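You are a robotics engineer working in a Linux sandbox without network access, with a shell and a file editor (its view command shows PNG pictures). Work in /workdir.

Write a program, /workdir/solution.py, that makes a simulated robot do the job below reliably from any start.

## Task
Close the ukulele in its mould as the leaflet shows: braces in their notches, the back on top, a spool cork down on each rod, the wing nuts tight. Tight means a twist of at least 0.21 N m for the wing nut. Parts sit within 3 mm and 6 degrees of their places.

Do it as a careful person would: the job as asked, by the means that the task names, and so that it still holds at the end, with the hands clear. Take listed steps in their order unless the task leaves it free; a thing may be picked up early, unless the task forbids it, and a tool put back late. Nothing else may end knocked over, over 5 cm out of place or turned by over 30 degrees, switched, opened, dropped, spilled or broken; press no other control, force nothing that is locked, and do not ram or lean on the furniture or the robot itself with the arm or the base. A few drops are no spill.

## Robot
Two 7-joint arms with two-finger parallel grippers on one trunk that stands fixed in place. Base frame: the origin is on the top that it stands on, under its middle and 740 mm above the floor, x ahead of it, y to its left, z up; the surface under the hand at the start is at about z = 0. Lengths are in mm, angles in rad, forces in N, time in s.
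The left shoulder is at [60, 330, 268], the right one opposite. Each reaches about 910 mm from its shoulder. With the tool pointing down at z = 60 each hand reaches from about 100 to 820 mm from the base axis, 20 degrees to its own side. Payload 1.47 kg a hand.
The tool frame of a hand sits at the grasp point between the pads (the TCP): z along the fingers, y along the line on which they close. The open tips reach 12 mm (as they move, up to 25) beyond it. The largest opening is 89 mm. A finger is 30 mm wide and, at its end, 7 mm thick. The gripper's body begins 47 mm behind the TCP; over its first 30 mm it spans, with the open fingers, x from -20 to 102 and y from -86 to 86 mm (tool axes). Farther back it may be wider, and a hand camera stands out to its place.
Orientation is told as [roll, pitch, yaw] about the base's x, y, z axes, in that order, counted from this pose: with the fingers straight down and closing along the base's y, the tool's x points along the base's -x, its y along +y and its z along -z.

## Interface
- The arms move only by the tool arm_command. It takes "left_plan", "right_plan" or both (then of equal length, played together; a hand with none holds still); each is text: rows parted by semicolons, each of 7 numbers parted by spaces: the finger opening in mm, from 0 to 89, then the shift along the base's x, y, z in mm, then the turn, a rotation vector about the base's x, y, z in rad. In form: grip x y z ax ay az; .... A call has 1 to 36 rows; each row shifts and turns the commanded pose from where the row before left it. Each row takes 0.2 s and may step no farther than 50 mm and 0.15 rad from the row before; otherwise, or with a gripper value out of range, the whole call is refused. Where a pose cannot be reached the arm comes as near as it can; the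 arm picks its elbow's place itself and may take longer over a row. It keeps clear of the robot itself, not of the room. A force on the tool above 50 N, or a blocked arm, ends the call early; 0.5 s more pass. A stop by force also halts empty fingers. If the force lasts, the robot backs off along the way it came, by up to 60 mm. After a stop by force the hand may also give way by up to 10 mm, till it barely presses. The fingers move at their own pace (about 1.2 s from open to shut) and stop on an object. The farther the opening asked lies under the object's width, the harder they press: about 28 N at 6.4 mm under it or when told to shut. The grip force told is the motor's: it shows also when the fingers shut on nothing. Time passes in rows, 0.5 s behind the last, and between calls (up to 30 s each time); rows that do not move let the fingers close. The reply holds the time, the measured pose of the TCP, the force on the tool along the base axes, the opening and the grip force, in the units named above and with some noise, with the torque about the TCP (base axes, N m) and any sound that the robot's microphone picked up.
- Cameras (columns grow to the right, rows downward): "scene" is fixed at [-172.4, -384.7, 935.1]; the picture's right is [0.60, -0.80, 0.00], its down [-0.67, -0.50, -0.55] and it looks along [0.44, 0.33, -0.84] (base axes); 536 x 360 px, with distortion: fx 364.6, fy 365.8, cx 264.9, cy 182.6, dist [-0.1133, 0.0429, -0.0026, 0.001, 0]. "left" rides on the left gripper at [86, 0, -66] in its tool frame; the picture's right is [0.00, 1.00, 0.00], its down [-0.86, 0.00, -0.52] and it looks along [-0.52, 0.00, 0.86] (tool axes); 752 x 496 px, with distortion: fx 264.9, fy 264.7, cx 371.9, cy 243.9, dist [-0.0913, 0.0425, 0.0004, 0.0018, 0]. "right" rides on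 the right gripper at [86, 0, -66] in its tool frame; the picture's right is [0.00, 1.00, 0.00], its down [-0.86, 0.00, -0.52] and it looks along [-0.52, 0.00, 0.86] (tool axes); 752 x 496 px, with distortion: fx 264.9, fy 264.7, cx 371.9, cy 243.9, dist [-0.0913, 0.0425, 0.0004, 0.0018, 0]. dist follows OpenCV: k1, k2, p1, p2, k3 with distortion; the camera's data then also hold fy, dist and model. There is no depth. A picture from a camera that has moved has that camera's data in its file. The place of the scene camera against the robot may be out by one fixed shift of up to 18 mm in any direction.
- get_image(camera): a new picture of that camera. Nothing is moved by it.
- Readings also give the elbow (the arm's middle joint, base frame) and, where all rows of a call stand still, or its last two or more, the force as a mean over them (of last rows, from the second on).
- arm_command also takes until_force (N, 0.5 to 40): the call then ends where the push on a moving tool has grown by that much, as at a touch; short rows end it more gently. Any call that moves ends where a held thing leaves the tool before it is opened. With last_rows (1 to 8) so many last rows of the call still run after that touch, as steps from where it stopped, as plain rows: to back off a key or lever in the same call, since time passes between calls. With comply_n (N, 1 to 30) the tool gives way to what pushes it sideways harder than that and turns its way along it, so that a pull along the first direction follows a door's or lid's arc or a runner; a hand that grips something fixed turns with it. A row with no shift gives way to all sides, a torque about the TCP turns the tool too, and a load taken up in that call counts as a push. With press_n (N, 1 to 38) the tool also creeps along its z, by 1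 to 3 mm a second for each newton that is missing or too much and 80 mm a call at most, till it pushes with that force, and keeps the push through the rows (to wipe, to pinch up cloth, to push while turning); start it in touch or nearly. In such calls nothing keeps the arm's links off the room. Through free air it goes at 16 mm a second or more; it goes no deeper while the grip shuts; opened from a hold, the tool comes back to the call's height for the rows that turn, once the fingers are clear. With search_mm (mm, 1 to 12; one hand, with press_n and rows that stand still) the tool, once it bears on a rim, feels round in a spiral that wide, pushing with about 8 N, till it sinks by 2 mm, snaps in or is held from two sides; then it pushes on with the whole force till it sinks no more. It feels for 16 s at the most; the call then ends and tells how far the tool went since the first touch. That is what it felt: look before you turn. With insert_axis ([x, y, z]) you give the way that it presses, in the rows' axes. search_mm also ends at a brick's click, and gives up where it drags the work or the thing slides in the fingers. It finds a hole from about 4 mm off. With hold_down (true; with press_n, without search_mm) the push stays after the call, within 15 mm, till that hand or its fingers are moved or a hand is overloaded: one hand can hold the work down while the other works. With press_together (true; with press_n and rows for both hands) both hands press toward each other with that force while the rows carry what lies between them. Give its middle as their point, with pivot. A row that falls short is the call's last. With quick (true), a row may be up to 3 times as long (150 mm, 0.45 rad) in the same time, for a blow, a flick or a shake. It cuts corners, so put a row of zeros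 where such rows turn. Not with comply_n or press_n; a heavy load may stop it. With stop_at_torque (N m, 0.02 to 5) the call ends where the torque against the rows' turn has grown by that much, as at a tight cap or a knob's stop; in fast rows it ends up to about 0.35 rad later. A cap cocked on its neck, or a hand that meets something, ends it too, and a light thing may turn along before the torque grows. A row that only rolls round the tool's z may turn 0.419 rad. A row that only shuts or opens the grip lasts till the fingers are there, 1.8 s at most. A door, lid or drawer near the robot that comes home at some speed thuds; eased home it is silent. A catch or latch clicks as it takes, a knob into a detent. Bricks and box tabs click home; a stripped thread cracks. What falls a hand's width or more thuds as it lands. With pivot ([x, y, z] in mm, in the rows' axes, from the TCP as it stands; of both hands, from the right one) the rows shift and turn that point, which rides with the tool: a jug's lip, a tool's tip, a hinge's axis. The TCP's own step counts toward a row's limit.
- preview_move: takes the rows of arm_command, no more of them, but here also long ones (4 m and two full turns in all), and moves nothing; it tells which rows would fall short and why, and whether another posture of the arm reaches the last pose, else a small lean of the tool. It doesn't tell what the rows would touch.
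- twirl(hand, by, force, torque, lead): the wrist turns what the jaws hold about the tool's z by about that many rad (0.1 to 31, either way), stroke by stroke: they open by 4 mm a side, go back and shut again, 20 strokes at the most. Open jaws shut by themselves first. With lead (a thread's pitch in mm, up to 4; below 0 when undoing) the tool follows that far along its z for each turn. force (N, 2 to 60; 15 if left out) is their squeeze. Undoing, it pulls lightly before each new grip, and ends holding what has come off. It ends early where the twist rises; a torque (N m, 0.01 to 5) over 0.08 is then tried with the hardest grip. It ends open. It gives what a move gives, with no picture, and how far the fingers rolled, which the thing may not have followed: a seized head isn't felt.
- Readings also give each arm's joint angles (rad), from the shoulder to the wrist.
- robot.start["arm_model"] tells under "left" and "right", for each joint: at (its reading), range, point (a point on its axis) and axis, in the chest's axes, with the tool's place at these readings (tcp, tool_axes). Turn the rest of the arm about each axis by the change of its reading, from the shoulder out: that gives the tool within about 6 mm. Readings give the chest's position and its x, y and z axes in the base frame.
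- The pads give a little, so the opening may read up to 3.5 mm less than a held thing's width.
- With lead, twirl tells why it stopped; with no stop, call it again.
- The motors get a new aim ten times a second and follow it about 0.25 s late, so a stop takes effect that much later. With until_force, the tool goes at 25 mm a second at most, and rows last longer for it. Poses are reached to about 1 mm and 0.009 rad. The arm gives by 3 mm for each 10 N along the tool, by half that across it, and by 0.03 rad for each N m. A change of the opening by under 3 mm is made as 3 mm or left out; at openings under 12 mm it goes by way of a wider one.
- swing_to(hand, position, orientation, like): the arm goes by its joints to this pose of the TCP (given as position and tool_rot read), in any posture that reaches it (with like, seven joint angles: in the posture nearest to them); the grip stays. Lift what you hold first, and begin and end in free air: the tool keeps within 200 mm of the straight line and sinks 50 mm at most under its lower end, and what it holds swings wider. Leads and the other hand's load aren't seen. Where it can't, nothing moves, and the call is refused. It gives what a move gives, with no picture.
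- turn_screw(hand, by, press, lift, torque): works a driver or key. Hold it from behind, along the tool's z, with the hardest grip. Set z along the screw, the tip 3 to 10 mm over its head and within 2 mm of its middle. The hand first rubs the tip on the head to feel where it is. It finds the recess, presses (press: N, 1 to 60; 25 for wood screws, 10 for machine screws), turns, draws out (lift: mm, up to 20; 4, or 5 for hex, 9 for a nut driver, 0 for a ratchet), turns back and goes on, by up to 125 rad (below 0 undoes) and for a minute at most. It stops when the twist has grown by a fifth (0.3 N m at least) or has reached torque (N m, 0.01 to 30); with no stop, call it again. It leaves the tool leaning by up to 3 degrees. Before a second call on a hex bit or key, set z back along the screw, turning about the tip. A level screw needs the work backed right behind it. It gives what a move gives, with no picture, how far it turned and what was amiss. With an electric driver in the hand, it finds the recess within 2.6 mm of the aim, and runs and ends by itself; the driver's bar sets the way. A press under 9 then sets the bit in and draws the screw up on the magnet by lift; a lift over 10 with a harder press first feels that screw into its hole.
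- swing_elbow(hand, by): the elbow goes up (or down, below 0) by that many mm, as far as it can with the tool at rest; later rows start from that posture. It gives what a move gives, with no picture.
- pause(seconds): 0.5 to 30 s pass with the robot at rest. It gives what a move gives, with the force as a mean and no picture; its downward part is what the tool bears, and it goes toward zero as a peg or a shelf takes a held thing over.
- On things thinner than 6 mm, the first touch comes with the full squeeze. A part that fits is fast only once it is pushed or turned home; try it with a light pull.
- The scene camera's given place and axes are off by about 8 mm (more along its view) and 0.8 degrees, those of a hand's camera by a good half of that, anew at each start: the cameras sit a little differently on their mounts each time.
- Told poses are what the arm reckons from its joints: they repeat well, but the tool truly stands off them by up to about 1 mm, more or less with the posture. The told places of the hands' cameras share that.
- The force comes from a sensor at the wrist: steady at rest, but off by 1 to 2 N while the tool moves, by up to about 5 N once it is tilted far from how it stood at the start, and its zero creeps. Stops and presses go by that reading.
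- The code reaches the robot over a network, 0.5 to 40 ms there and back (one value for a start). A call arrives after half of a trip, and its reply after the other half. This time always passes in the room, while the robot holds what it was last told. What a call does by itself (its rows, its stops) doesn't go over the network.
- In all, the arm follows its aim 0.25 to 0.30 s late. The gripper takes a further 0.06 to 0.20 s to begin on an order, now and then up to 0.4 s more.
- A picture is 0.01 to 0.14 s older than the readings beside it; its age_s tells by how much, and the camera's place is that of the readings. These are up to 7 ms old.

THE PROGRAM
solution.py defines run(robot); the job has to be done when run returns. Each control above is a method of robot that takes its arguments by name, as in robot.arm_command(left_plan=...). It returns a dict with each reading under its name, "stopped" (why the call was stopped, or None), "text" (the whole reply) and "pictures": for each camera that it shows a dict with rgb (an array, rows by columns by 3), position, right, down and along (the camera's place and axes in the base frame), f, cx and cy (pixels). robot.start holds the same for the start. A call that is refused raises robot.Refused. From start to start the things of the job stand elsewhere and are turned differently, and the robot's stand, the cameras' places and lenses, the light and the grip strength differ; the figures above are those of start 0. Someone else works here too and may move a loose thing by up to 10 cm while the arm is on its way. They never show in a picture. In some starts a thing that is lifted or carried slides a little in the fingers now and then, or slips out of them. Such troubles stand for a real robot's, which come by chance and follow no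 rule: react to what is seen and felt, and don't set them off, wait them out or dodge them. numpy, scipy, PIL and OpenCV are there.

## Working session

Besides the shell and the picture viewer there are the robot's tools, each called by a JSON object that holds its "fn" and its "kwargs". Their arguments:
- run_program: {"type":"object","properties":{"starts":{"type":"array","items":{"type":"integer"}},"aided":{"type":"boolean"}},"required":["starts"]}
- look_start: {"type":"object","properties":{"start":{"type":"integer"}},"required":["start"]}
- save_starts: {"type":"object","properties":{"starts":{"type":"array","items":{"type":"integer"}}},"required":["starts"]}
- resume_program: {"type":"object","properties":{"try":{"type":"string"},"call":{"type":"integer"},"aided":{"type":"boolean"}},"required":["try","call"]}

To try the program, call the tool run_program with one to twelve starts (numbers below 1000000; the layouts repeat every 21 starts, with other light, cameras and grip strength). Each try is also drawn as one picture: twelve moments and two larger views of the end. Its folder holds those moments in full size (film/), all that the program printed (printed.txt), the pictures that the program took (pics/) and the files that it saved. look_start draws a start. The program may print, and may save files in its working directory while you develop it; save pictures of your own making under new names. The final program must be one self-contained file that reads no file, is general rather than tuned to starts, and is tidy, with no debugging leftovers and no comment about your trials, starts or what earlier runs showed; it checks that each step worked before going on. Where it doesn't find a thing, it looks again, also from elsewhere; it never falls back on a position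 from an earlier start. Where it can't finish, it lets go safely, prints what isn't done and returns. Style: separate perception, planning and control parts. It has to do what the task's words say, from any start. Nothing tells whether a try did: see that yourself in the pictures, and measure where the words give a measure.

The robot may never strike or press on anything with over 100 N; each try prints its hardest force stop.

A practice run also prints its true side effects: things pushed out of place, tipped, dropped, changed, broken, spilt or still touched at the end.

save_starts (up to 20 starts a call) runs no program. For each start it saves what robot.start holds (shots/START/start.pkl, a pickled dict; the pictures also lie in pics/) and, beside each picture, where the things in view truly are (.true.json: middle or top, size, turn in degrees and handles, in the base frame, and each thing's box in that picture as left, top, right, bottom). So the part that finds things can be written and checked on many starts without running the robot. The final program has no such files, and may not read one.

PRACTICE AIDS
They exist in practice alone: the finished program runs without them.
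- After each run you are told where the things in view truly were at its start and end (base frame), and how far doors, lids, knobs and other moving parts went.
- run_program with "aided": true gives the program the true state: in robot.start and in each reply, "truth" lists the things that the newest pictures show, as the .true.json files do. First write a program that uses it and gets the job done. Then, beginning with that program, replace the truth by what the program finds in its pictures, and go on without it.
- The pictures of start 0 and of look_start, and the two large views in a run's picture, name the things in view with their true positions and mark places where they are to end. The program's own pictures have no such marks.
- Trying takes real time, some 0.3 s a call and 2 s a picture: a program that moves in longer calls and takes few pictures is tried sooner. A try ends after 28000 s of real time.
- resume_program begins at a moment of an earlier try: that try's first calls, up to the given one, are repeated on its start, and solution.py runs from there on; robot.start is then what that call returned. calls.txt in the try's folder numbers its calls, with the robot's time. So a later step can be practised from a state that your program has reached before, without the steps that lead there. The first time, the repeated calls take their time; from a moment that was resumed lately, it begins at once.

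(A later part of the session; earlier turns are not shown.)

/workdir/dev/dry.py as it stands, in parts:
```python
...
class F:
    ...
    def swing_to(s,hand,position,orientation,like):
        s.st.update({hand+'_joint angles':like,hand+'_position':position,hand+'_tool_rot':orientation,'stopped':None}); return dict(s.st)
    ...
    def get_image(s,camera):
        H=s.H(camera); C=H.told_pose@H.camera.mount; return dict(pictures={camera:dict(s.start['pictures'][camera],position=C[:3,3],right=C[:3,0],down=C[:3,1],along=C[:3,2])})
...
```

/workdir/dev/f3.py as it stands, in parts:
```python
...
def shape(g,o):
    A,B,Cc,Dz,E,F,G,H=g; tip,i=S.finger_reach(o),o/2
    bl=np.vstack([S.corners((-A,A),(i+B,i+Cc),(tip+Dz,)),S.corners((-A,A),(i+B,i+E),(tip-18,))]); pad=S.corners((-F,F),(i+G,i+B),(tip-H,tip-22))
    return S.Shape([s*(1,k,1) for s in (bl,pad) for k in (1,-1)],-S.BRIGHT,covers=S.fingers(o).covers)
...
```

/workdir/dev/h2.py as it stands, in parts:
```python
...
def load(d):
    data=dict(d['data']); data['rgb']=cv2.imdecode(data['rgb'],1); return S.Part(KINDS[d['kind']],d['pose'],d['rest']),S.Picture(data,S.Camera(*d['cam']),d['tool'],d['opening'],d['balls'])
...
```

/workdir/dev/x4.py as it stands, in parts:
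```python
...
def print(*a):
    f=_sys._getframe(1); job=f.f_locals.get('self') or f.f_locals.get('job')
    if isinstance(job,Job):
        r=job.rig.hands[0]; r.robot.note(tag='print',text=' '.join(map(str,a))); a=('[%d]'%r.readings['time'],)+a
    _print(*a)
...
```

View /workdir/v/vb.png

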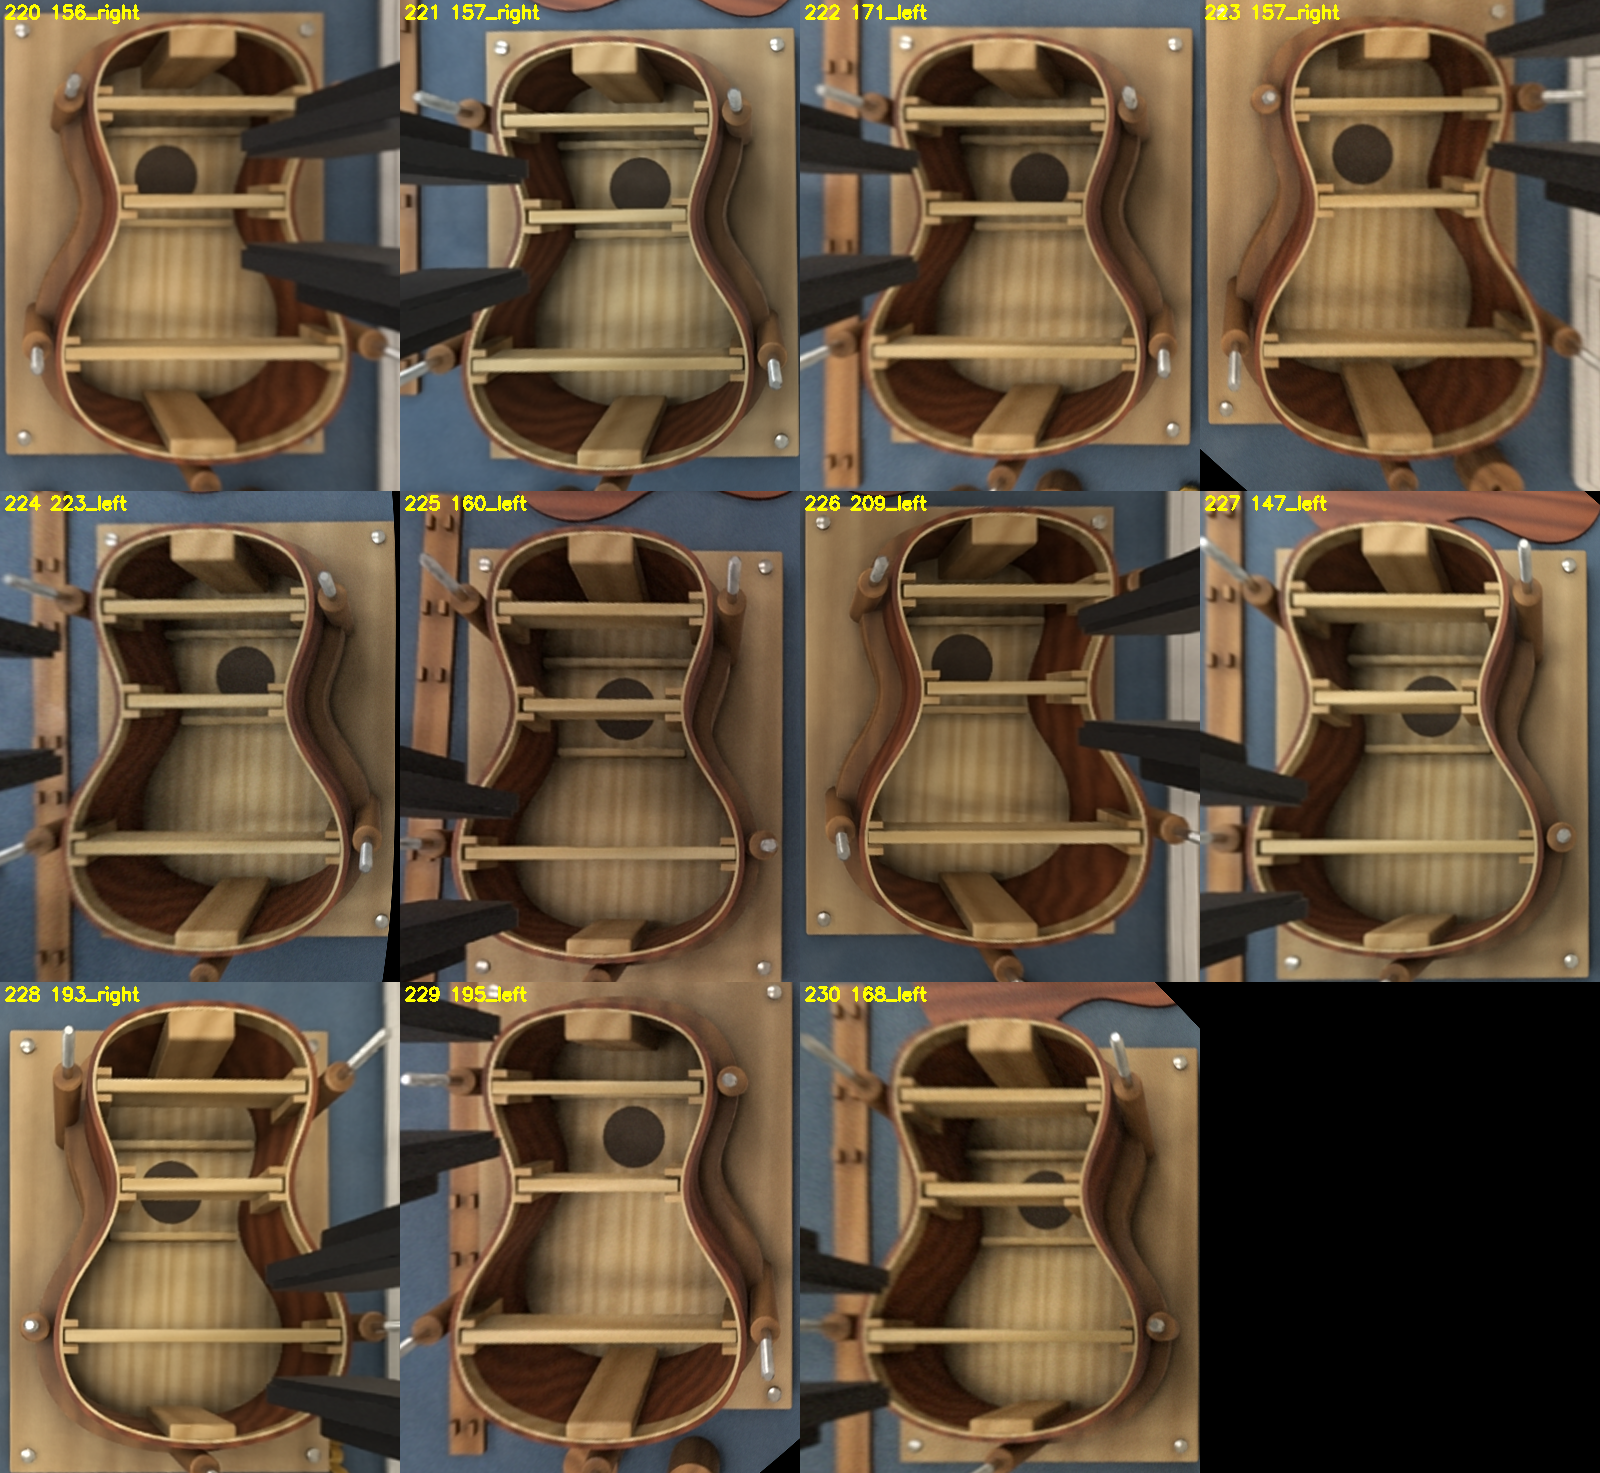

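```bash
cd /workdir && cat > dev/look_end.py <<'E'
import numpy as np
def run(robot):
    s = robot.start
    print({k: s[k] for k in ('left_position', 'left_tool_rot', 'right_position') if k in s})
    p = np.array(s['left_position'], float)
    back = None
    for cam in ('scene', 'left', 'right'):
        r = robot.get_image(camera=cam)
        for t in r.get('truth', []):
            if 'ukulele back' in str(t):
                back = t
    print('back', back)
    m = np.array(back['middle'], float)
    seen = {}
    for dx, dy in ((-20, 0), (40, 60)):
        try:
            r = robot.swing_to(hand='left', position=[m[0] + dx, m[1] + dy, 300.0], orientation=[0.0, 0.0, 0.0])
        except robot.Refused as e:
            print('refused', e)
            continue
        r = robot.get_image(camera='left')
        for t in r.get('truth', []):
            if any(w in t.get('name', '') for w in ('nut', 'spool', 'back', 'brace')):
                seen[(t['name'], tuple(np.round(t['middle'], 1)))] = t
    for k in sorted(seen):
        print(k)
E
python3 - <<'E'
import json,glob
f=sorted(glob.glob('/workdir/shots/*/pics/*.true.json'))[0]
print(json.dumps(json.load(open(f)))[:600])
E
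grep -n "truth" dev/x4.py | head; cp dev/look_end.py solution.py
```

```text
{"time_s": 0.0, "things": [{"name": "middle brace", "centre": [67.0, -102.0, 7.0], "size": [7.0, 113.0, 13.0], "yaw": 156.0, "tilt": 0, "foot_top_z": [0.0, 13.0]}, {"name": "short brace", "centre": [80.0, 180.0, 7.0], "size": [7.0, 87.0, 13.0], "yaw": -18.0, "tilt": 0, "foot_top_z": [0.0, 13.0]}, {"name": "long brace", "centre": [105.0, 88.0, 9.0], "size": [7.0, 149.0, 13.0], "yaw": 94.0, "tilt": 2, "foot_top_z": [0.0, 19.0]}, {"name": "ukulele back", "centre": [325.0, 328.0, 13.0], "size": [242.0, 162.0, 27.0], "yaw": 176.0, "tilt": 0, "foot_top_z": [0.0, 27.0], "box": [484, -14, 661, 208]}, 
9:      hands={h.name:(h.camera.mount,h.camera.mat_colour,h.camera.frame,h.grip,h.told_aim,0) for h in rig.hands},readings={k:v for k,v in rig.hands[0].readings.items() if k not in('pictures','truth')})
```

```bash
cd /workdir && cat > dev/look_end.py <<'E'
import numpy as np
def things(r):
    t = r.get('truth', [])
    if isinstance(t, dict):
        if 'things' in t:
            return t['things']
        return [x for v in t.values() for x in (v['things'] if isinstance(v, dict) else v)]
    return t
def run(robot):
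    s = robot.start
    print({k: s[k] for k in ('left_position', 'left_tool_rot', 'right_position') if k in s})
    back = None
    for cam in ('scene', 'left', 'right'):
        for t in things(robot.get_image(camera=cam)):
            if t['name'] == 'ukulele back':
                back = t
    m = np.array(back['centre'], float)
    seen = {}
    for dx, dy in ((40, 60), (-20, 0)):
        try:
            robot.swing_to(hand='left', position=[m[0] + dx, m[1] + dy, 280.0], orientation=[0.0, 0.0, 0.0])
        except robot.Refused as e:
            print('refused', e)
            continue
        for t in things(robot.get_image(camera='left')):
            if any(w in t['name'] for w in ('nut', 'spool', 'back', 'brace')):
                seen[(t['name'], tuple(t['centre']), t['yaw'], t['tilt'])] = t
    for k in sorted(seen):
        print(k)
E
cp dev/look_end.py solution.py; grep -n "truth" dev/*.py | cut -c1-200 | head -8
```

```text
dev/_res.py:1:_SNAP=b'\x80\x04\x95S\x8f\x00\x00\x00\x00\x00\x00}\x94(\x8c\x04call\x94KZ\x8c\x05mould\x94\x8c\x16numpy._core.multiarray\x94\x8c\x0c_reconstruct\x94\x93\x94\x8c\x05numpy\x94\x8c\x07ndarr
dev/c4.py:15:    cams,P=calibrated(f'009_start{n}',c); T=truths(n); st={}
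dev/c5.py:15:    T=T or truths(n); T=[t for t in T if any(k in t['name'] for k in('e brace','t brace','g brace','back','spool','wing'))]; used=set()
dev/cl.py:1:"""close-up records of a run: recs(run) -> list of dicts with picture, note, truth"""
dev/cl.py:21:        last.update({k:v for k,v in r.items() if k not in('pictures','truth')})
dev/cl.py:23:            out.append(Rec(i=i,L=L,cam=kw['camera'],data=r['pictures'][kw['camera']],note=note,last=dict(last),truth=r.get('truth'),snap=snap,move=move,files=files,cams=cams,arms=arms,run
dev/e1.py:4:    for t in robot.start['truth'] if isinstance(robot.start['truth'],list) else [robot.start['truth']]: print(t)
dev/e4.py:19:        b.swing(h,[st[0],st[1],170],rpy(0,0,0),show=True); b.go(h,[st[0]+20,st[1],60]); d=b.pic(h,'stand'); print([t for t in d['read']['truth'] if 'nut' in t['name']]); b.by(h,[0,0,110])
```

{"fn": "resume_program", "kwargs": {"try": "040_start227", "call": 780, "aided": true}}

```text
start 227: the program ran to its end; ended at 1308 s after 7 calls; force stops 0; side effects: none; picture: runs/041_start227/film.png
truly, at the start (base frame, mm): middle brace middle [159.0, 585.0, 7.0], turned -5.0 degrees; short brace middle [142.0, 759.0, 7.0], turned -170.0 degrees; long brace middle [32.0, 432.0, 7.0], turned -68.0 degrees; ukulele back middle [370.0, 783.0, 13.0], turned 174.0 degrees; clamp spool middle [99.0, 531.0, 9.0], turned -55.0 degrees; clamp spool middle [320.0, 279.0, 9.0], turned -29.0 degrees; clamp spool middle [667.0, 270.0, 9.0], turned -19.0 degrees; clamp spool middle [480.0, 252.0, 9.0], turned 69.0 degrees; clamp spool middle [575.0, 224.0, 9.0], turned -149.0 degrees; wing nut middle [266.0, 348.0, 7.0], turned 48.0 degrees; wing nut middle [215.0, 238.0, 7.0],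 turned -135.0 degrees; wing nut middle [504.0, 151.0, 7.0], turned 66.0 degrees; wing nut middle [412.0, 313.0, 7.0], turned -107.0 degrees; small valve middle [418.0, 107.0, 43.0], turned -90.0 degrees; rectifier valve middle [418.0, 161.0, 57.0], turned -90.0 degrees; amplifier leaflet middle [617.0, -110.0, 133.0], turned -90.0 degrees
truly, at the end (base frame, mm): ukulele back middle [356.0, 541.0, 83.0], turned -90.0 degrees; clamp spool middle [447.0, 485.0, 82.0], turned 175.0 degrees; clamp spool middle [285.0, 618.0, 82.0], turned -96.0 degrees; clamp spool middle [431.0, 618.0, 82.0], turned 172.0 degrees; clamp spool middle [357.0, 409.0, 82.0], turned 99.0 degrees; clamp spool middle [268.0, 485.0, 82.0], turned 130.0 degrees; wing nut middle [448.0, 485.0, 99.0], turned 67.0 degrees; wing nut middle [268.0, 485.0, 99.0], turned 132.0 degrees; wing nut middle [358.0, 409.0, 99.0], turned -105.0 degrees; wing nut middle [430.0, 618.0, 99.0], turned 103.0 degrees; wing nut middle [286.0, 618.0, 99.0], turned 129.0 degrees; brace rest middle [198.0, 548.0, 4.0], turned -90.0 degrees; ukulele leaflet middle [617.0, 540.0, 133.0], turned -90.0 degrees; spares board middle [333.0, -355.0, 10.0], turned -90.0 degrees; amplifier leaflet middle [617.0, -110.0, 133.0], turned -90.0 degrees; power valve middle [333.0, 161.0, 49.0], turned -90.0 degrees
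{'left_position': [440.1, 329.7, 398.1], 'left_tool_rot': [-0.004, 0.006, 3.138], 'right_position': [440.1, -330.1, 398.6]}
('brace rest', (198.0, 548.0, 4.0), -90.0, 0)
('clamp spool', (268.0, 485.0, 82.0), 130.0, 0)
('clamp spool', (285.0, 618.0, 82.0), -96.0, 0)
('clamp spool', (357.0, 409.0, 82.0), 99.0, 0)
('clamp spool', (431.0, 618.0, 82.0), 172.0, 0)
('clamp spool', (447.0, 485.0, 82.0), 175.0, 0)
('ukulele back', (356.0, 541.0, 83.0), -90.0, 0)
('wing nut', (268.0, 485.0, 99.0), 132.0, 0)
('wing nut', (286.0, 618.0, 99.0), 129.0, 0)
('wing nut', (358.0, 409.0, 99.0), -105.0, 0)
('wing nut', (430.0, 618.0, 99.0), 103.0, 0)
('wing nut', (448.0, 485.0, 99.0), 67.0, 0)
```

{"fn": "resume_program", "kwargs": {"try": "039_start215", "call": 764, "aided": true}}

```text
start 215: the program ran to its end; ended at 1258 s after 7 calls; force stops 0; side effects: none; picture: runs/042_start215/film.png
truly, at the start (base frame, mm): middle brace middle [309.0, 162.0, 7.0], turned 85.0 degrees; short brace middle [201.0, 652.0, 7.0], turned -5.0 degrees; long brace middle [118.0, 531.0, 7.0], turned 165.0 degrees; ukulele back middle [378.0, 608.0, 13.0], turned -180.0 degrees; clamp spool middle [515.0, 82.0, 9.0], turned 98.0 degrees; clamp spool middle [44.0, 177.0, 9.0], turned -151.0 degrees; clamp spool middle [485.0, 155.0, 9.0], turned -93.0 degrees; clamp spool middle [398.0, 30.0, 9.0], turned 35.0 degrees; clamp spool middle [582.0, -44.0, 9.0], turned 144.0 degrees; wing nut middle [219.0, 63.0, 7.0], turned 27.0 degrees; wing nut middle [433.0, 112.0, 7.0], turned 52.0 degrees; wing nut middle [488.0, 255.0, 7.0], turned 36.0 degrees; rectifier valve middle [418.0, -39.0, 57.0], turned -90.0 degrees; power valve middle [333.0, -39.0, 49.0], turned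 -90.0 degrees; small valve middle [418.0, -93.0, 43.0], turned -90.0 degrees; power valve middle [248.0, -39.0, 49.0], turned -90.0 degrees
truly, at the end (base frame, mm): ukulele back middle [358.0, 343.0, 83.0], turned -89.0 degrees; clamp spool middle [430.0, 418.0, 82.0], turned -29.0 degrees; clamp spool middle [358.0, 210.0, 82.0], turned 89.0 degrees; clamp spool middle [463.0, 61.0, 9.0], turned -100.0 degrees; clamp spool middle [398.0, 30.0, 9.0], turned 35.0 degrees; clamp spool middle [268.0, 285.0, 82.0], turned -29.0 degrees; wing nut middle [268.0, 285.0, 99.0], turned -46.0 degrees; wing nut middle [358.0, 210.0, 99.0], turned -21.0 degrees; wing nut middle [505.0, 311.0, 7.0], turned -66.0 degrees; wing nut middle [489.0, 68.0, 7.0], turned 109.0 degrees; wing nut middle [442.0, 91.0, 9.0], turned 132.0 degrees; brace rest middle [198.0, 348.0, 4.0], turned -90.0 degrees; ukulele leaflet middle [617.0, 340.0, 133.0], turned -90.0 degrees; amplifier leaflet middle [617.0, -310.0, 133.0], turned -90.0 degrees; small valve middle [418.0, -93.0, 43.0], turned -90.0 degrees; small valve middle [333.0, -93.0, 43.0], turned -90.0 degrees
{'left_position': [389.1, 140.9, 397.7], 'left_tool_rot': [0.002, -0.001, 2.621], 'right_position': [440.6, -328.3, 398.0]}
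('brace rest', (198.0, 348.0, 4.0), -90.0, 0)
('clamp spool', (268.0, 285.0, 82.0), -29.0, 0)
('clamp spool', (358.0, 210.0, 82.0), 89.0, 0)
('clamp spool', (398.0, 30.0, 9.0), 35.0, 0)
('clamp spool', (430.0, 418.0, 82.0), -29.0, 0)
('clamp spool', (463.0, 61.0, 9.0), -100.0, 0)
('ukulele back', (358.0, 343.0, 83.0), -89.0, 0)
('wing nut', (268.0, 285.0, 99.0), -46.0, 0)
('wing nut', (358.0, 210.0, 99.0), -21.0, 0)
('wing nut', (442.0, 91.0, 9.0), 132.0, 0)
('wing nut', (489.0, 68.0, 7.0), 109.0, 90)
('wing nut', (505.0, 311.0, 7.0), -66.0, 90)
```

```bash
cd /workdir && cp bak/final_039.py solution.py && md5sum solution.py && cat runs/039_start215/printed.txt; ls runs/039_start215/pics | grep png | tail -30 | tr '\n' ' '; echo; ls runs/042_start215 runs/042_start215/pics; head -3 runs/042_start215/calls.txt; wc -l runs/042_start215/calls.txt; python3 - <<'E'
import json,glob
for f in sorted(glob.glob('/workdir/runs/039_start215/pics/*.json'))[-34:]:
    c=json.load(open(f)); print(f.split('/')[-1],c['position'],c['along'])
E
```

```text
7ff4b419fb6263389a35910ee5cc3e80  solution.py
The ukulele is closed and clamped.
266_left.png 268_left.png 272_left.png 275_left.png 282_left.png 284_left.png 297_left.png 299_left.png 386_right.png 388_right.png 402_left.png 404_left.png 488_left.png 490_left.png 494_right.png 496_right.png 511_left.png 513_left.png 516_left.png 518_left.png 601_right.png 603_right.png 615_right.png 617_right.png 703_right.png 705_right.png 719_left.png 721_left.png 736_right.png 738_right.png 
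runs/042_start215:
calls.txt
film
film.png
pics
printed.txt
solution.py

runs/042_start215/pics:
821_scene.json
821_scene.png
822_left.json
822_left.png
823_right.json
823_right.png
825_left.json
825_left.png
827_left.json
827_left.png
1 0.9 s arm_command
2 1.6 s arm_command
3 3.3 s swing_to
771 runs/042_start215/calls.txt
251_left.json [491.8, -7.2, 183.8] [-0.0744, 0.5101, -0.8569]
253_left.json [491.6, -7.9, 135.8] [-0.0742, 0.5108, -0.8565]
257_left.json [489.4, -5.6, 184.1] [-0.0637, 0.5062, -0.8601]
260_left.json [357.8, 460.4, 216.5] [-0.4366, -0.2555, -0.8626]
266_left.json [601.0, 64.4, 347.5] [-0.1518, -0.8516, -0.5016]
268_left.json [601.3, 64.3, 90.0] [-0.1533, -0.8519, -0.5007]
272_left.json [607.4, 62.3, 347.6] [-0.2054, -0.8362, -0.5085]
275_left.json [266.5, 175.3, 169.4] [-0.0042, 0.8624, -0.5063]
282_left.json [510.6, 51.8, 181.0] [-0.4133, 0.3157, -0.8541]
284_left.json [510.3, 52.3, 132.9] [-0.4135, 0.3128, -0.8551]
297_left.json [350.5, 685.4, 190.0] [-0.2569, -0.4534, -0.8534]
299_left.json [350.1, 685.6, 141.5] [-0.2571, -0.4538, -0.8533]
386_right.json [204.5, 100.8, 182.7] [-0.4307, -0.2869, -0.8557]
388_right.json [205.0, 99.6, 134.5] [-0.4318, -0.2872, -0.855]
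402_left.json [476.8, 156.7, 190.1] [0.0027, -0.5181, -0.8553]
404_left.json [476.7, 156.0, 142.0] [0.0026, -0.5177, -0.8556]
488_left.json [324.0, 79.9, 224.0] [-0.3959, -0.0009, -0.9183]
490_left.json [323.8, 80.6, 175.5] [-0.3968, 0.0, -0.9179]
494_right.json [396.9, 34.0, 186.6] [-0.471, 0.2448, -0.8475]
496_right.json [396.9, 33.5, 138.2] [-0.4708, 0.2453, -0.8475]
511_left.json [479.2, 15.4, 189.9] [-0.2555, 0.4474, -0.8571]
513_left.json [480.2, 15.3, 141.6] [-0.2592, 0.4482, -0.8556]
516_left.json [474.9, 12.2, 190.7] [-0.1211, 0.501, -0.8569]
518_left.json [475.5, 11.5, 142.0] [-0.1255, 0.504, -0.8546]
601_right.json [-4.8, 171.6, 137.4] [0.6611, -0.5569, -0.5027]
603_right.json [-4.1, 170.7, 89.7] [0.6607, -0.5561, -0.5042]
615_right.json [340.1, 35.6, 192.3] [-0.2566, 0.4488, -0.8561]
617_right.json [340.7, 35.0, 144.5] [-0.2572, 0.4477, -0.8564]
703_right.json [196.4, 142.4, 183.0] [0.1457, -0.4941, -0.8571]
705_right.json [198.0, 141.3, 135.0] [0.1425, -0.4978, -0.8555]
719_left.json [287.0, 32.1, 116.7] [0.8082, 0.4676, -0.3582]
721_left.json [286.8, 32.7, 67.9] [0.808, 0.4685, -0.3572]
736_right.json [157.4, 157.2, 191.8] [0.0005, -0.5196, -0.8544]
738_right.json [157.5, 156.4, 143.9] [-0.0007, -0.5192, -0.8547]
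```

View /workdir/runs/039_start215/film.png

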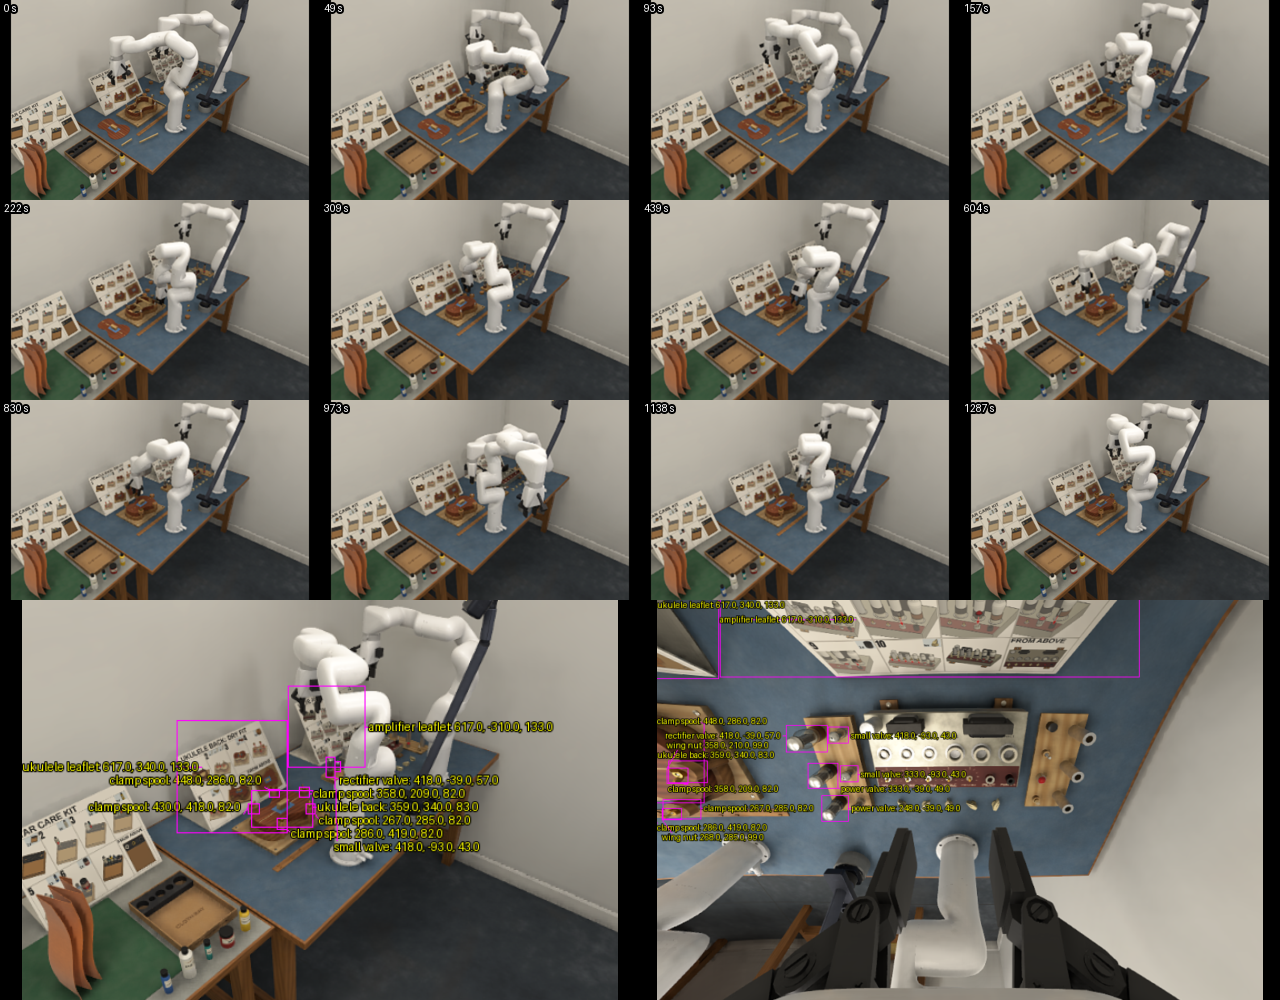

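```bash
cd /workdir && python3 - <<'E'
import cv2,glob,numpy as np
fs=sorted(glob.glob('runs/039_start215/film/*.png')); print(fs[-5:])
ims=[]
for f in (fs[7],fs[-1]):
    im=cv2.imread(f); print(im.shape); h,w=im.shape[:2]
    c=im[int(h*.43):int(h*.66),int(w*.33):int(w*.53)]
    ims.append(cv2.resize(c,(800,int(800*c.shape[0]/c.shape[1])),interpolation=cv2.INTER_CUBIC))
cv2.imwrite('v/z215.png',np.hstack(ims))
a=[l.split() for l in open('runs/039_start215/calls.txt')]; b=[l.split() for l in open('runs/042_start215/calls.txt')]
last=0
for x,y in zip(a,b):
    d=float(x[1])-float(y[1])
    if abs(d-last)>.65: print(x,y,round(d,1))
    last=d
a=[l.split() for l in open('runs/040_start227/calls.txt')]; b=[l.split() for l in open('runs/041_start227/calls.txt')]
print('227', max(abs(float(x[1])-float(y[1])) for x,y in zip(a,b)))
E
```

```text
['runs/039_start215/film/07_604s.png', 'runs/039_start215/film/08_830s.png', 'runs/039_start215/film/09_973s.png', 'runs/039_start215/film/10_1138s.png', 'runs/039_start215/film/11_1287s.png']
(400, 640, 3)
(400, 640, 3)
['124', '234.7', 's', 'arm_command'] ['124', '233.4', 's', 'arm_command'] 1.3
['131', '242.5', 's', 'arm_command'] ['131', '240.4', 's', 'arm_command'] 2.1
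['133', '245.1', 's', 'arm_command'] ['133', '243.8', 's', 'arm_command'] 1.3
['140', '257.4', 's', 'arm_command'] ['140', '255.1', 's', 'arm_command'] 2.3
['146', '266.1', 's', 'swing_to'] ['146', '264.8', 's', 'swing_to'] 1.3
['148', '270.8', 's', 'swing_to'] ['148', '268.8', 's', 'swing_to'] 2.0
['150', '271.8', 's', 'arm_command'] ['150', '270.6', 's', 'arm_command'] 1.2
['153', '275.0', 's', 'arm_command'] ['153', '273.1', 's', 'arm_command'] 1.9
['157', '280.3', 's', 'swing_to'] ['157', '279.0', 's', 'swing_to'] 1.3
['164', '292.8', 's', 'arm_command'] ['164', '292.0', 's', 'arm_command'] 0.8
['178', '313.7', 's', 'arm_command'] ['178', '314.2', 's', 'arm_command'] -0.5
['181', '320.7', 's', 'arm_command'] ['181', '325.7', 's', 'arm_command'] -5.0
['193', '342.2', 's', 'swing_to'] ['193', '347.7', 's', 'swing_to'] -5.5
['196', '350.9', 's', 'arm_command'] ['196', '357.4', 's', 'arm_command'] -6.5
['211', '390.9', 's', 'arm_command'] ['211', '396.9', 's', 'arm_command'] -6.0
['226', '412.4', 's', 'arm_command'] ['226', '416.6', 's', 'arm_command'] -4.2
['231', '421.0', 's', 'arm_command'] ['231', '426.4', 's', 'arm_command'] -5.4
['234', '426.1', 's', 'arm_command'] ['234', '430.2', 's', 'arm_command'] -4.1
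['240', '438.6', 's', 'arm_command'] ['240', '441.0', 's', 'arm_command'] -2.4
['256', '464.0', 's', 'arm_command'] ['256', '467.2', 's', 'arm_command'] -3.2
['271', '490.0', 's', 'arm_command'] ['271', '492.1', 's', 'arm_command'] -2.1
['318', '576.6', 's', 'arm_command'] ['318', '581.4', 's', 'arm_command'] -4.8
['343', '599.2', 's', 'swing_to'] ['343', '604.9', 's', 'swing_to'] -5.7
['352', '614.5', 's', 'arm_command'] ['352', '619.2', 's', 'arm_command'] -4.7
['358', '626.0', 's', 'swing_to'] ['358', '632.7', 's', 'swing_to'] -6.7
['360', '627.7', 's', 'arm_command'] ['360', '633.7', 's', 'arm_command'] -6.0
['374', '651.8', 's', 'arm_command'] ['374', '657.2', 's', 'arm_command'] -5.4
['376', '656.0', 's', 'arm_command'] ['376', '661.7', 's', 'arm_command'] -5.7
['378', '659.6', 's', 'arm_command'] ['378', '664.4', 's', 'arm_command'] -4.8
['380', '663.8', 's', 'arm_command'] ['380', '667.3', 's', 'arm_command'] -3.5
['382', '667.9', 's', 'arm_command'] ['382', '670.0', 's', 'arm_command'] -2.1
['384', '671.8', 's', 'arm_command'] ['384', '672.7', 's', 'arm_command'] -0.9
['386', '675.9', 's', 'arm_command'] ['386', '675.2', 's', 'arm_command'] 0.7
['388', '679.6', 's', 'arm_command'] ['388', '677.8', 's', 'arm_command'] 1.8
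['390', '683.3', 's', 'arm_command'] ['390', '680.3', 's', 'arm_command'] 3.0
['392', '687.4', 's', 'arm_command'] ['392', '682.8', 's', 'arm_command'] 4.6
['394', '691.1', 's', 'arm_command'] ['394', '685.4', 's', 'arm_command'] 5.7
['396', '695.3', 's', 'arm_command'] ['396', '687.8', 's', 'arm_command'] 7.5
['398', '699.0', 's', 'arm_command'] ['398', '690.4', 's', 'arm_command'] 8.6
['399', '701.1', 's', 'arm_command'] ['399', '691.8', 's', 'arm_command'] 9.3
['400', '703.5', 's', 'arm_command'] ['400', '693.1', 's', 'arm_command'] 10.4
['402', '708.0', 's', 'arm_command'] ['402', '695.6', 's', 'arm_command'] 12.4
['404', '712.1', 's', 'arm_command'] ['404', '698.1', 's', 'arm_command'] 14.0
['406', '715.8', 's', 'arm_command'] ['406', '700.8', 's', 'arm_command'] 15.0
['408', '720.0', 's', 'arm_command'] ['408', '703.4', 's', 'arm_command'] 16.6
['410', '723.7', 's', 'arm_command'] ['410', '706.1', 's', 'arm_command'] 17.6
['412', '727.8', 's', 'arm_command'] ['412', '708.8', 's', 'arm_command'] 19.0
['413', '729.1', 's', 'arm_command'] ['413', '710.8', 's', 'arm_command'] 18.3
['414', '731.3', 's', 'arm_command'] ['414', '712.1', 's', 'arm_command'] 19.2
['416', '735.4', 's', 'arm_command'] ['416', '714.8', 's', 'arm_command'] 20.6
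['419', '738.8', 's', 'arm_command'] ['419', '719.1', 's', 'arm_command'] 19.7
['437', '753.7', 's', 'arm_command'] ['437', '734.9', 's', 'arm_command'] 18.8
['456', '791.8', 's', 'arm_command'] ['456', '771.1', 's', 'arm_command'] 20.7
['460', '798.7', 's', 'swing_to'] ['460', '778.7', 's', 'swing_to'] 20.0
['483', '834.0', 's', 'arm_command'] ['483', '813.0', 's', 'arm_command'] 21.0
['485', '837.7', 's', 'arm_command'] ['485', '818.5', 's', 'arm_command'] 19.2
['487', '841.3', 's', 'arm_command'] ['487', '820.9', 's', 'arm_command'] 20.4
['489', '845.0', 's', 'arm_command'] ['489', '823.1', 's', 'arm_command'] 21.9
['491', '848.7', 's', 'arm_command'] ['491', '825.8', 's', 'arm_command'] 22.9
['493', '852.4', 's', 'arm_command'] ['493', '828.5', 's', 'arm_command'] 23.9
['495', '856.5', 's', 'arm_command'] ['495', '831.4', 's', 'arm_command'] 25.1
['497', '860.2', 's', 'arm_command'] ['497', '834.0', 's', 'arm_command'] 26.2
['499', '863.7', 's', 'arm_command'] ['499', '836.9', 's', 'arm_command'] 26.8
['501', '867.2', 's', 'arm_command'] ['501', '839.8', 's', 'arm_command'] 27.4
['503', '870.7', 's', 'arm_command'] ['503', '842.6', 's', 'arm_command'] 28.1
['505', '874.4', 's', 'arm_command'] ['505', '845.2', 's', 'arm_command'] 29.2
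['507', '878.1', 's', 'arm_command'] ['507', '847.9', 's', 'arm_command'] 30.2
['509', '881.8', 's', 'arm_command'] ['509', '850.4', 's', 'arm_command'] 31.4
['523', '907.7', 's', 'arm_command'] ['523', '872.9', 's', 'arm_command'] 34.8
['525', '911.5', 's', 'arm_command'] ['525', '875.1', 's', 'arm_command'] 36.4
['547', '933.1', 's', 'swing_to'] ['547', '897.6', 's', 'swing_to'] 35.5
['662', '1118.8', 's', 'swing_to'] ['662', '1079.7', 's', 'swing_to'] 39.1
['663', '1122.5', 's', 'swing_to'] ['663', '1082.6', 's', 'swing_to'] 39.9
['664', '1125.8', 's', 'swing_to'] ['664', '1085.1', 's', 'swing_to'] 40.7
['678', '1148.8', 's', 'arm_command'] ['678', '1107.3', 's', 'arm_command'] 41.5
['687', '1163.6', 's', 'swing_to'] ['687', '1123.6', 's', 'swing_to'] 40.0
['688', '1165.4', 's', 'swing_to'] ['688', '1126.2', 's', 'swing_to'] 39.2
['695', '1176.6', 's', 'arm_command'] ['695', '1138.1', 's', 'arm_command'] 38.5
['760', '1280.2', 's', 'arm_command'] ['760', '1244.5', 's', 'arm_command'] 35.7
['763', '1285.5', 's', 'swing_to'] ['763', '1250.5', 's', 'swing_to'] 35.0
['764', '1287.0', 's', 'swing_to'] ['764', '1252.8', 's', 'swing_to'] 34.2
227 0.0
```

View /workdir/v/z215.png

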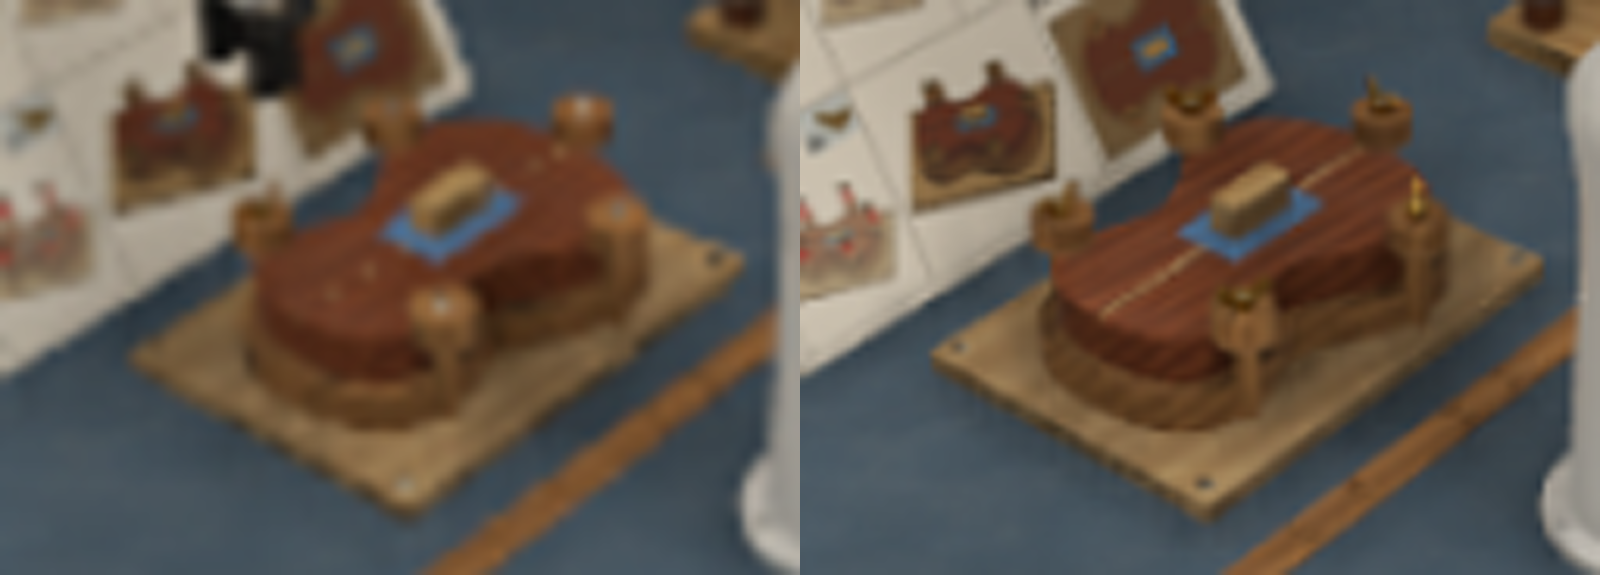

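```bash
cd /workdir && python3 - <<'E'
import cv2,glob,json,numpy as np
fs=[f for f in sorted(glob.glob('runs/040_start224/pics/*.png')) if 215<=int(f.split('/')[-1][:3])<=300]
print([f.split('/')[-1] for f in fs])
ims=[]
for f in fs[:20]:
    im=cv2.resize(cv2.imread(f),(400,264),interpolation=cv2.INTER_AREA); cv2.putText(im,f.split('/')[-1][:-4],(4,18),0,.6,(0,255,255),2); ims.append(im)
while len(ims)%4: ims.append(ims[0]*0)
cv2.imwrite('v/b224.png',np.vstack([np.hstack(ims[i:i+4]) for i in range(0,len(ims),4)]))
E
grep -n "does not go into its place" -B32 -A14 solution.py | sed -n 1,110p; md5sum solution.py; grep -nE "open\(|truth|pickle|imwrite|np\.(load|save)" solution.py
```

```text
['218_left.png', '223_left.png', '226_left.png', '228_left.png', '232_left.png', '237_left.png', '271_left.png', '273_left.png', '278_left.png', '281_left.png', '285_left.png', '289_left.png', '291_left.png', '296_left.png', '300_left.png']
2413-def lower_onto(hand, goal, entry, force):
2414-    """Lowers the held part toward its goal until it touches; gives how far above the goal that is."""
2415-    return hand.feel_down(tool_for(hand, goal, 0), entry + 3, 5, step=2.5, force=force)
2416-
2417-
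2418-def asides_for(kind):
2419-    """The small shifts to try in turn when a part meets an edge. The pads leave a brace unsure along its length."""
2420-    if kind in BRACES:
2421-        return np.array([(0, 0, 0), (0.9, 0, 0), (-0.9, 0, 0), (1.8, 0, 0), (-1.8, 0, 0), (0, 0.8, 0), (0, -0.8, 0),
2422-                         (2.7, 0, 0), (-2.7, 0, 0)])
2423-    return np.vstack([np.zeros(3), circle(1.2, count=3 if kind is SPOOL else 6)])
2424-
2425-
2426-def insert(rig, hand, delivery):
2427-    """Lowers the held part into its seat; where it meets an edge, it feels for the way in."""
2428-    seat, goal = delivery.seat, come_over_seat(rig, hand, delivery)
2429-    for aside in asides_for(seat.kind):
2430-        aim = goal @ shift(*aside)
2431-        high = lower_onto(hand, aim, seat.entry, 3.5)
2432-        if not hand.touched:
2433-            raise Trouble(f'the {seat.kind.name} meets nothing at its place')
2434-        if seat.kind is SPOOL and abs(high - seat.entry) < 6:
2435-            hand.play(np.zeros((3, 6)), press_n=9, search_mm=5, insert_axis=[0, 0, -1])
2436-            high = place(hand.pose @ hand.held.pose)[2] - place(goal)[2]
2437-        elif 1.5 < high < seat.entry - 6:
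2438-            high = hand.feel_down(tool_for(hand, aim, 0), high, 8, step=1.5, force=7)
2439-            if not hand.touched:
2440-                raise Trouble(f'the {seat.kind.name} gives way in the fingers')
2441-        if (-6 if seat.kind is SPOOL else -2.5) < high < 2.5:  # the search can push a spool up between the pads
2442-            break
2443-        hand.move_to(tool_for(hand, aim, max(seat.entry, high) + 4))
2444-    else:
2445:        raise Trouble(f'the {seat.kind.name} does not go into its place')
2446-    let_go(hand)
2447-    part = Part(seat.kind, goal)
2448-    rig.add(part)
2449-    hand.withdraw(delivery.reach.approach)
2450-    if seat.kind is not SPOOL and not shows_in_seat(rig, hand, part):
2451-        rig.lose(part)
2452-        raise Trouble(f'the {seat.kind.name} has not stayed in its place')
2453-    seat.part, seat.done = part, True
2454-
2455-
2456-def shows_in_seat(rig, hand, part):
2457-    """Checks a part that was felt to go home, from where the hand is and if need be from other sides."""
2458-    if in_seat(part, rig.look(hand)):
2459-        return True
7ff4b419fb6263389a35910ee5cc3e80  solution.py
```

View /workdir/v/b224.png

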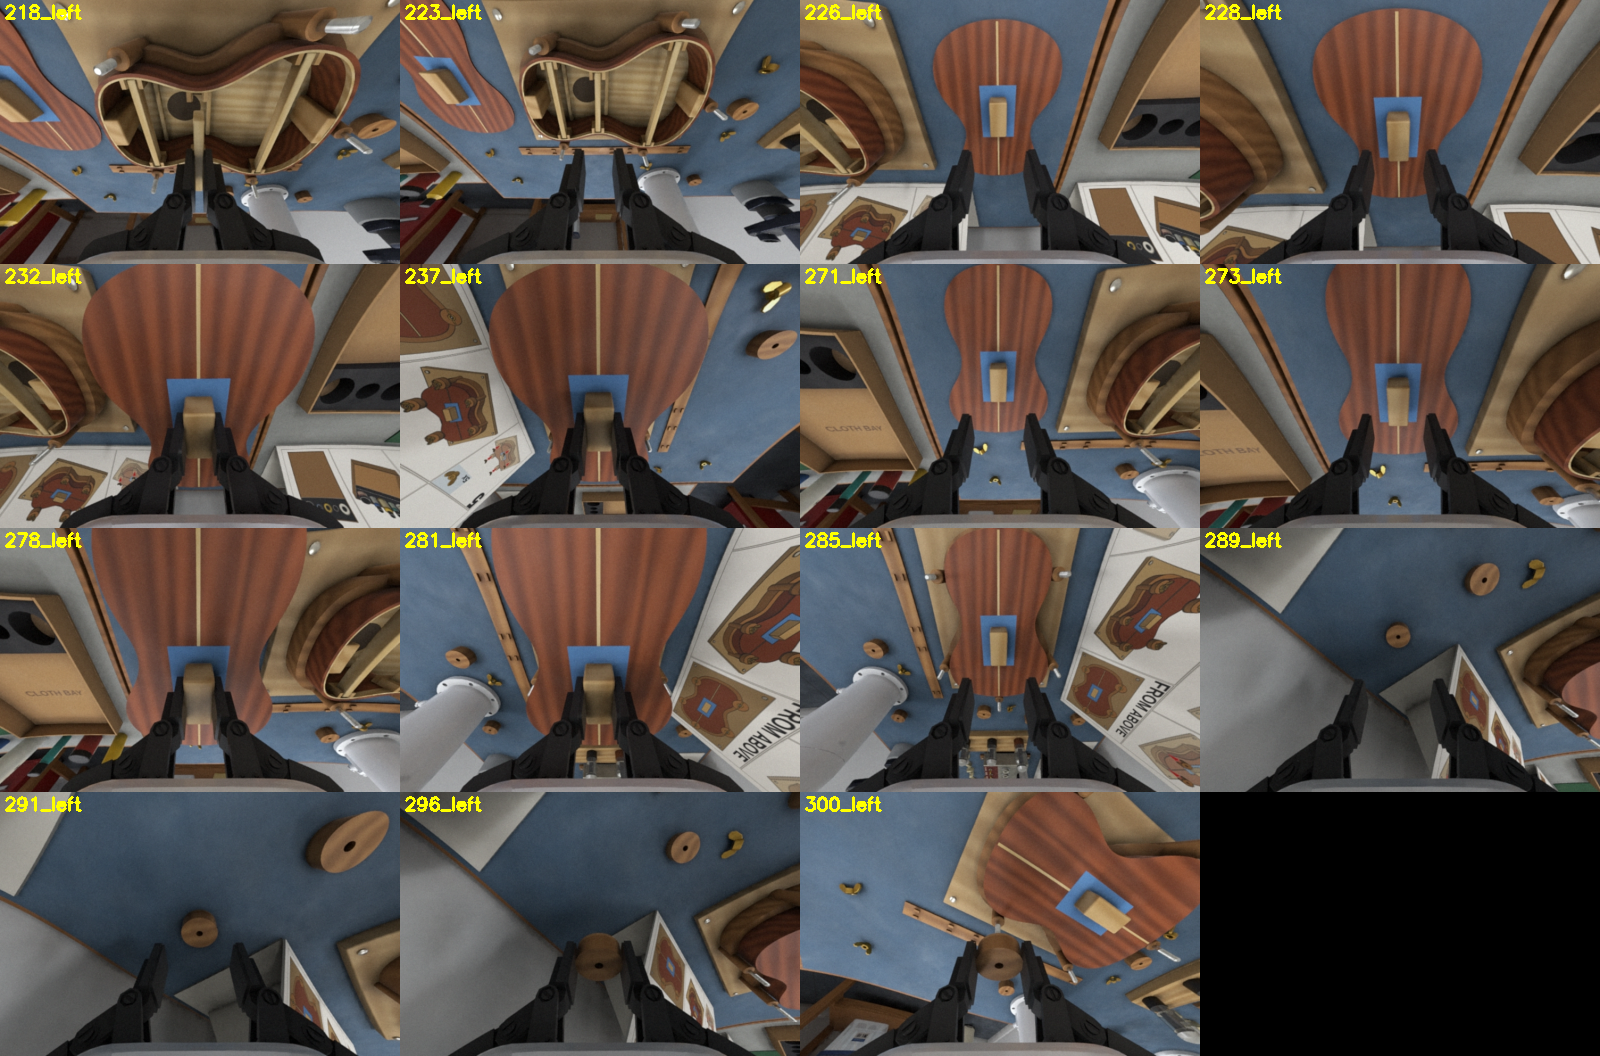

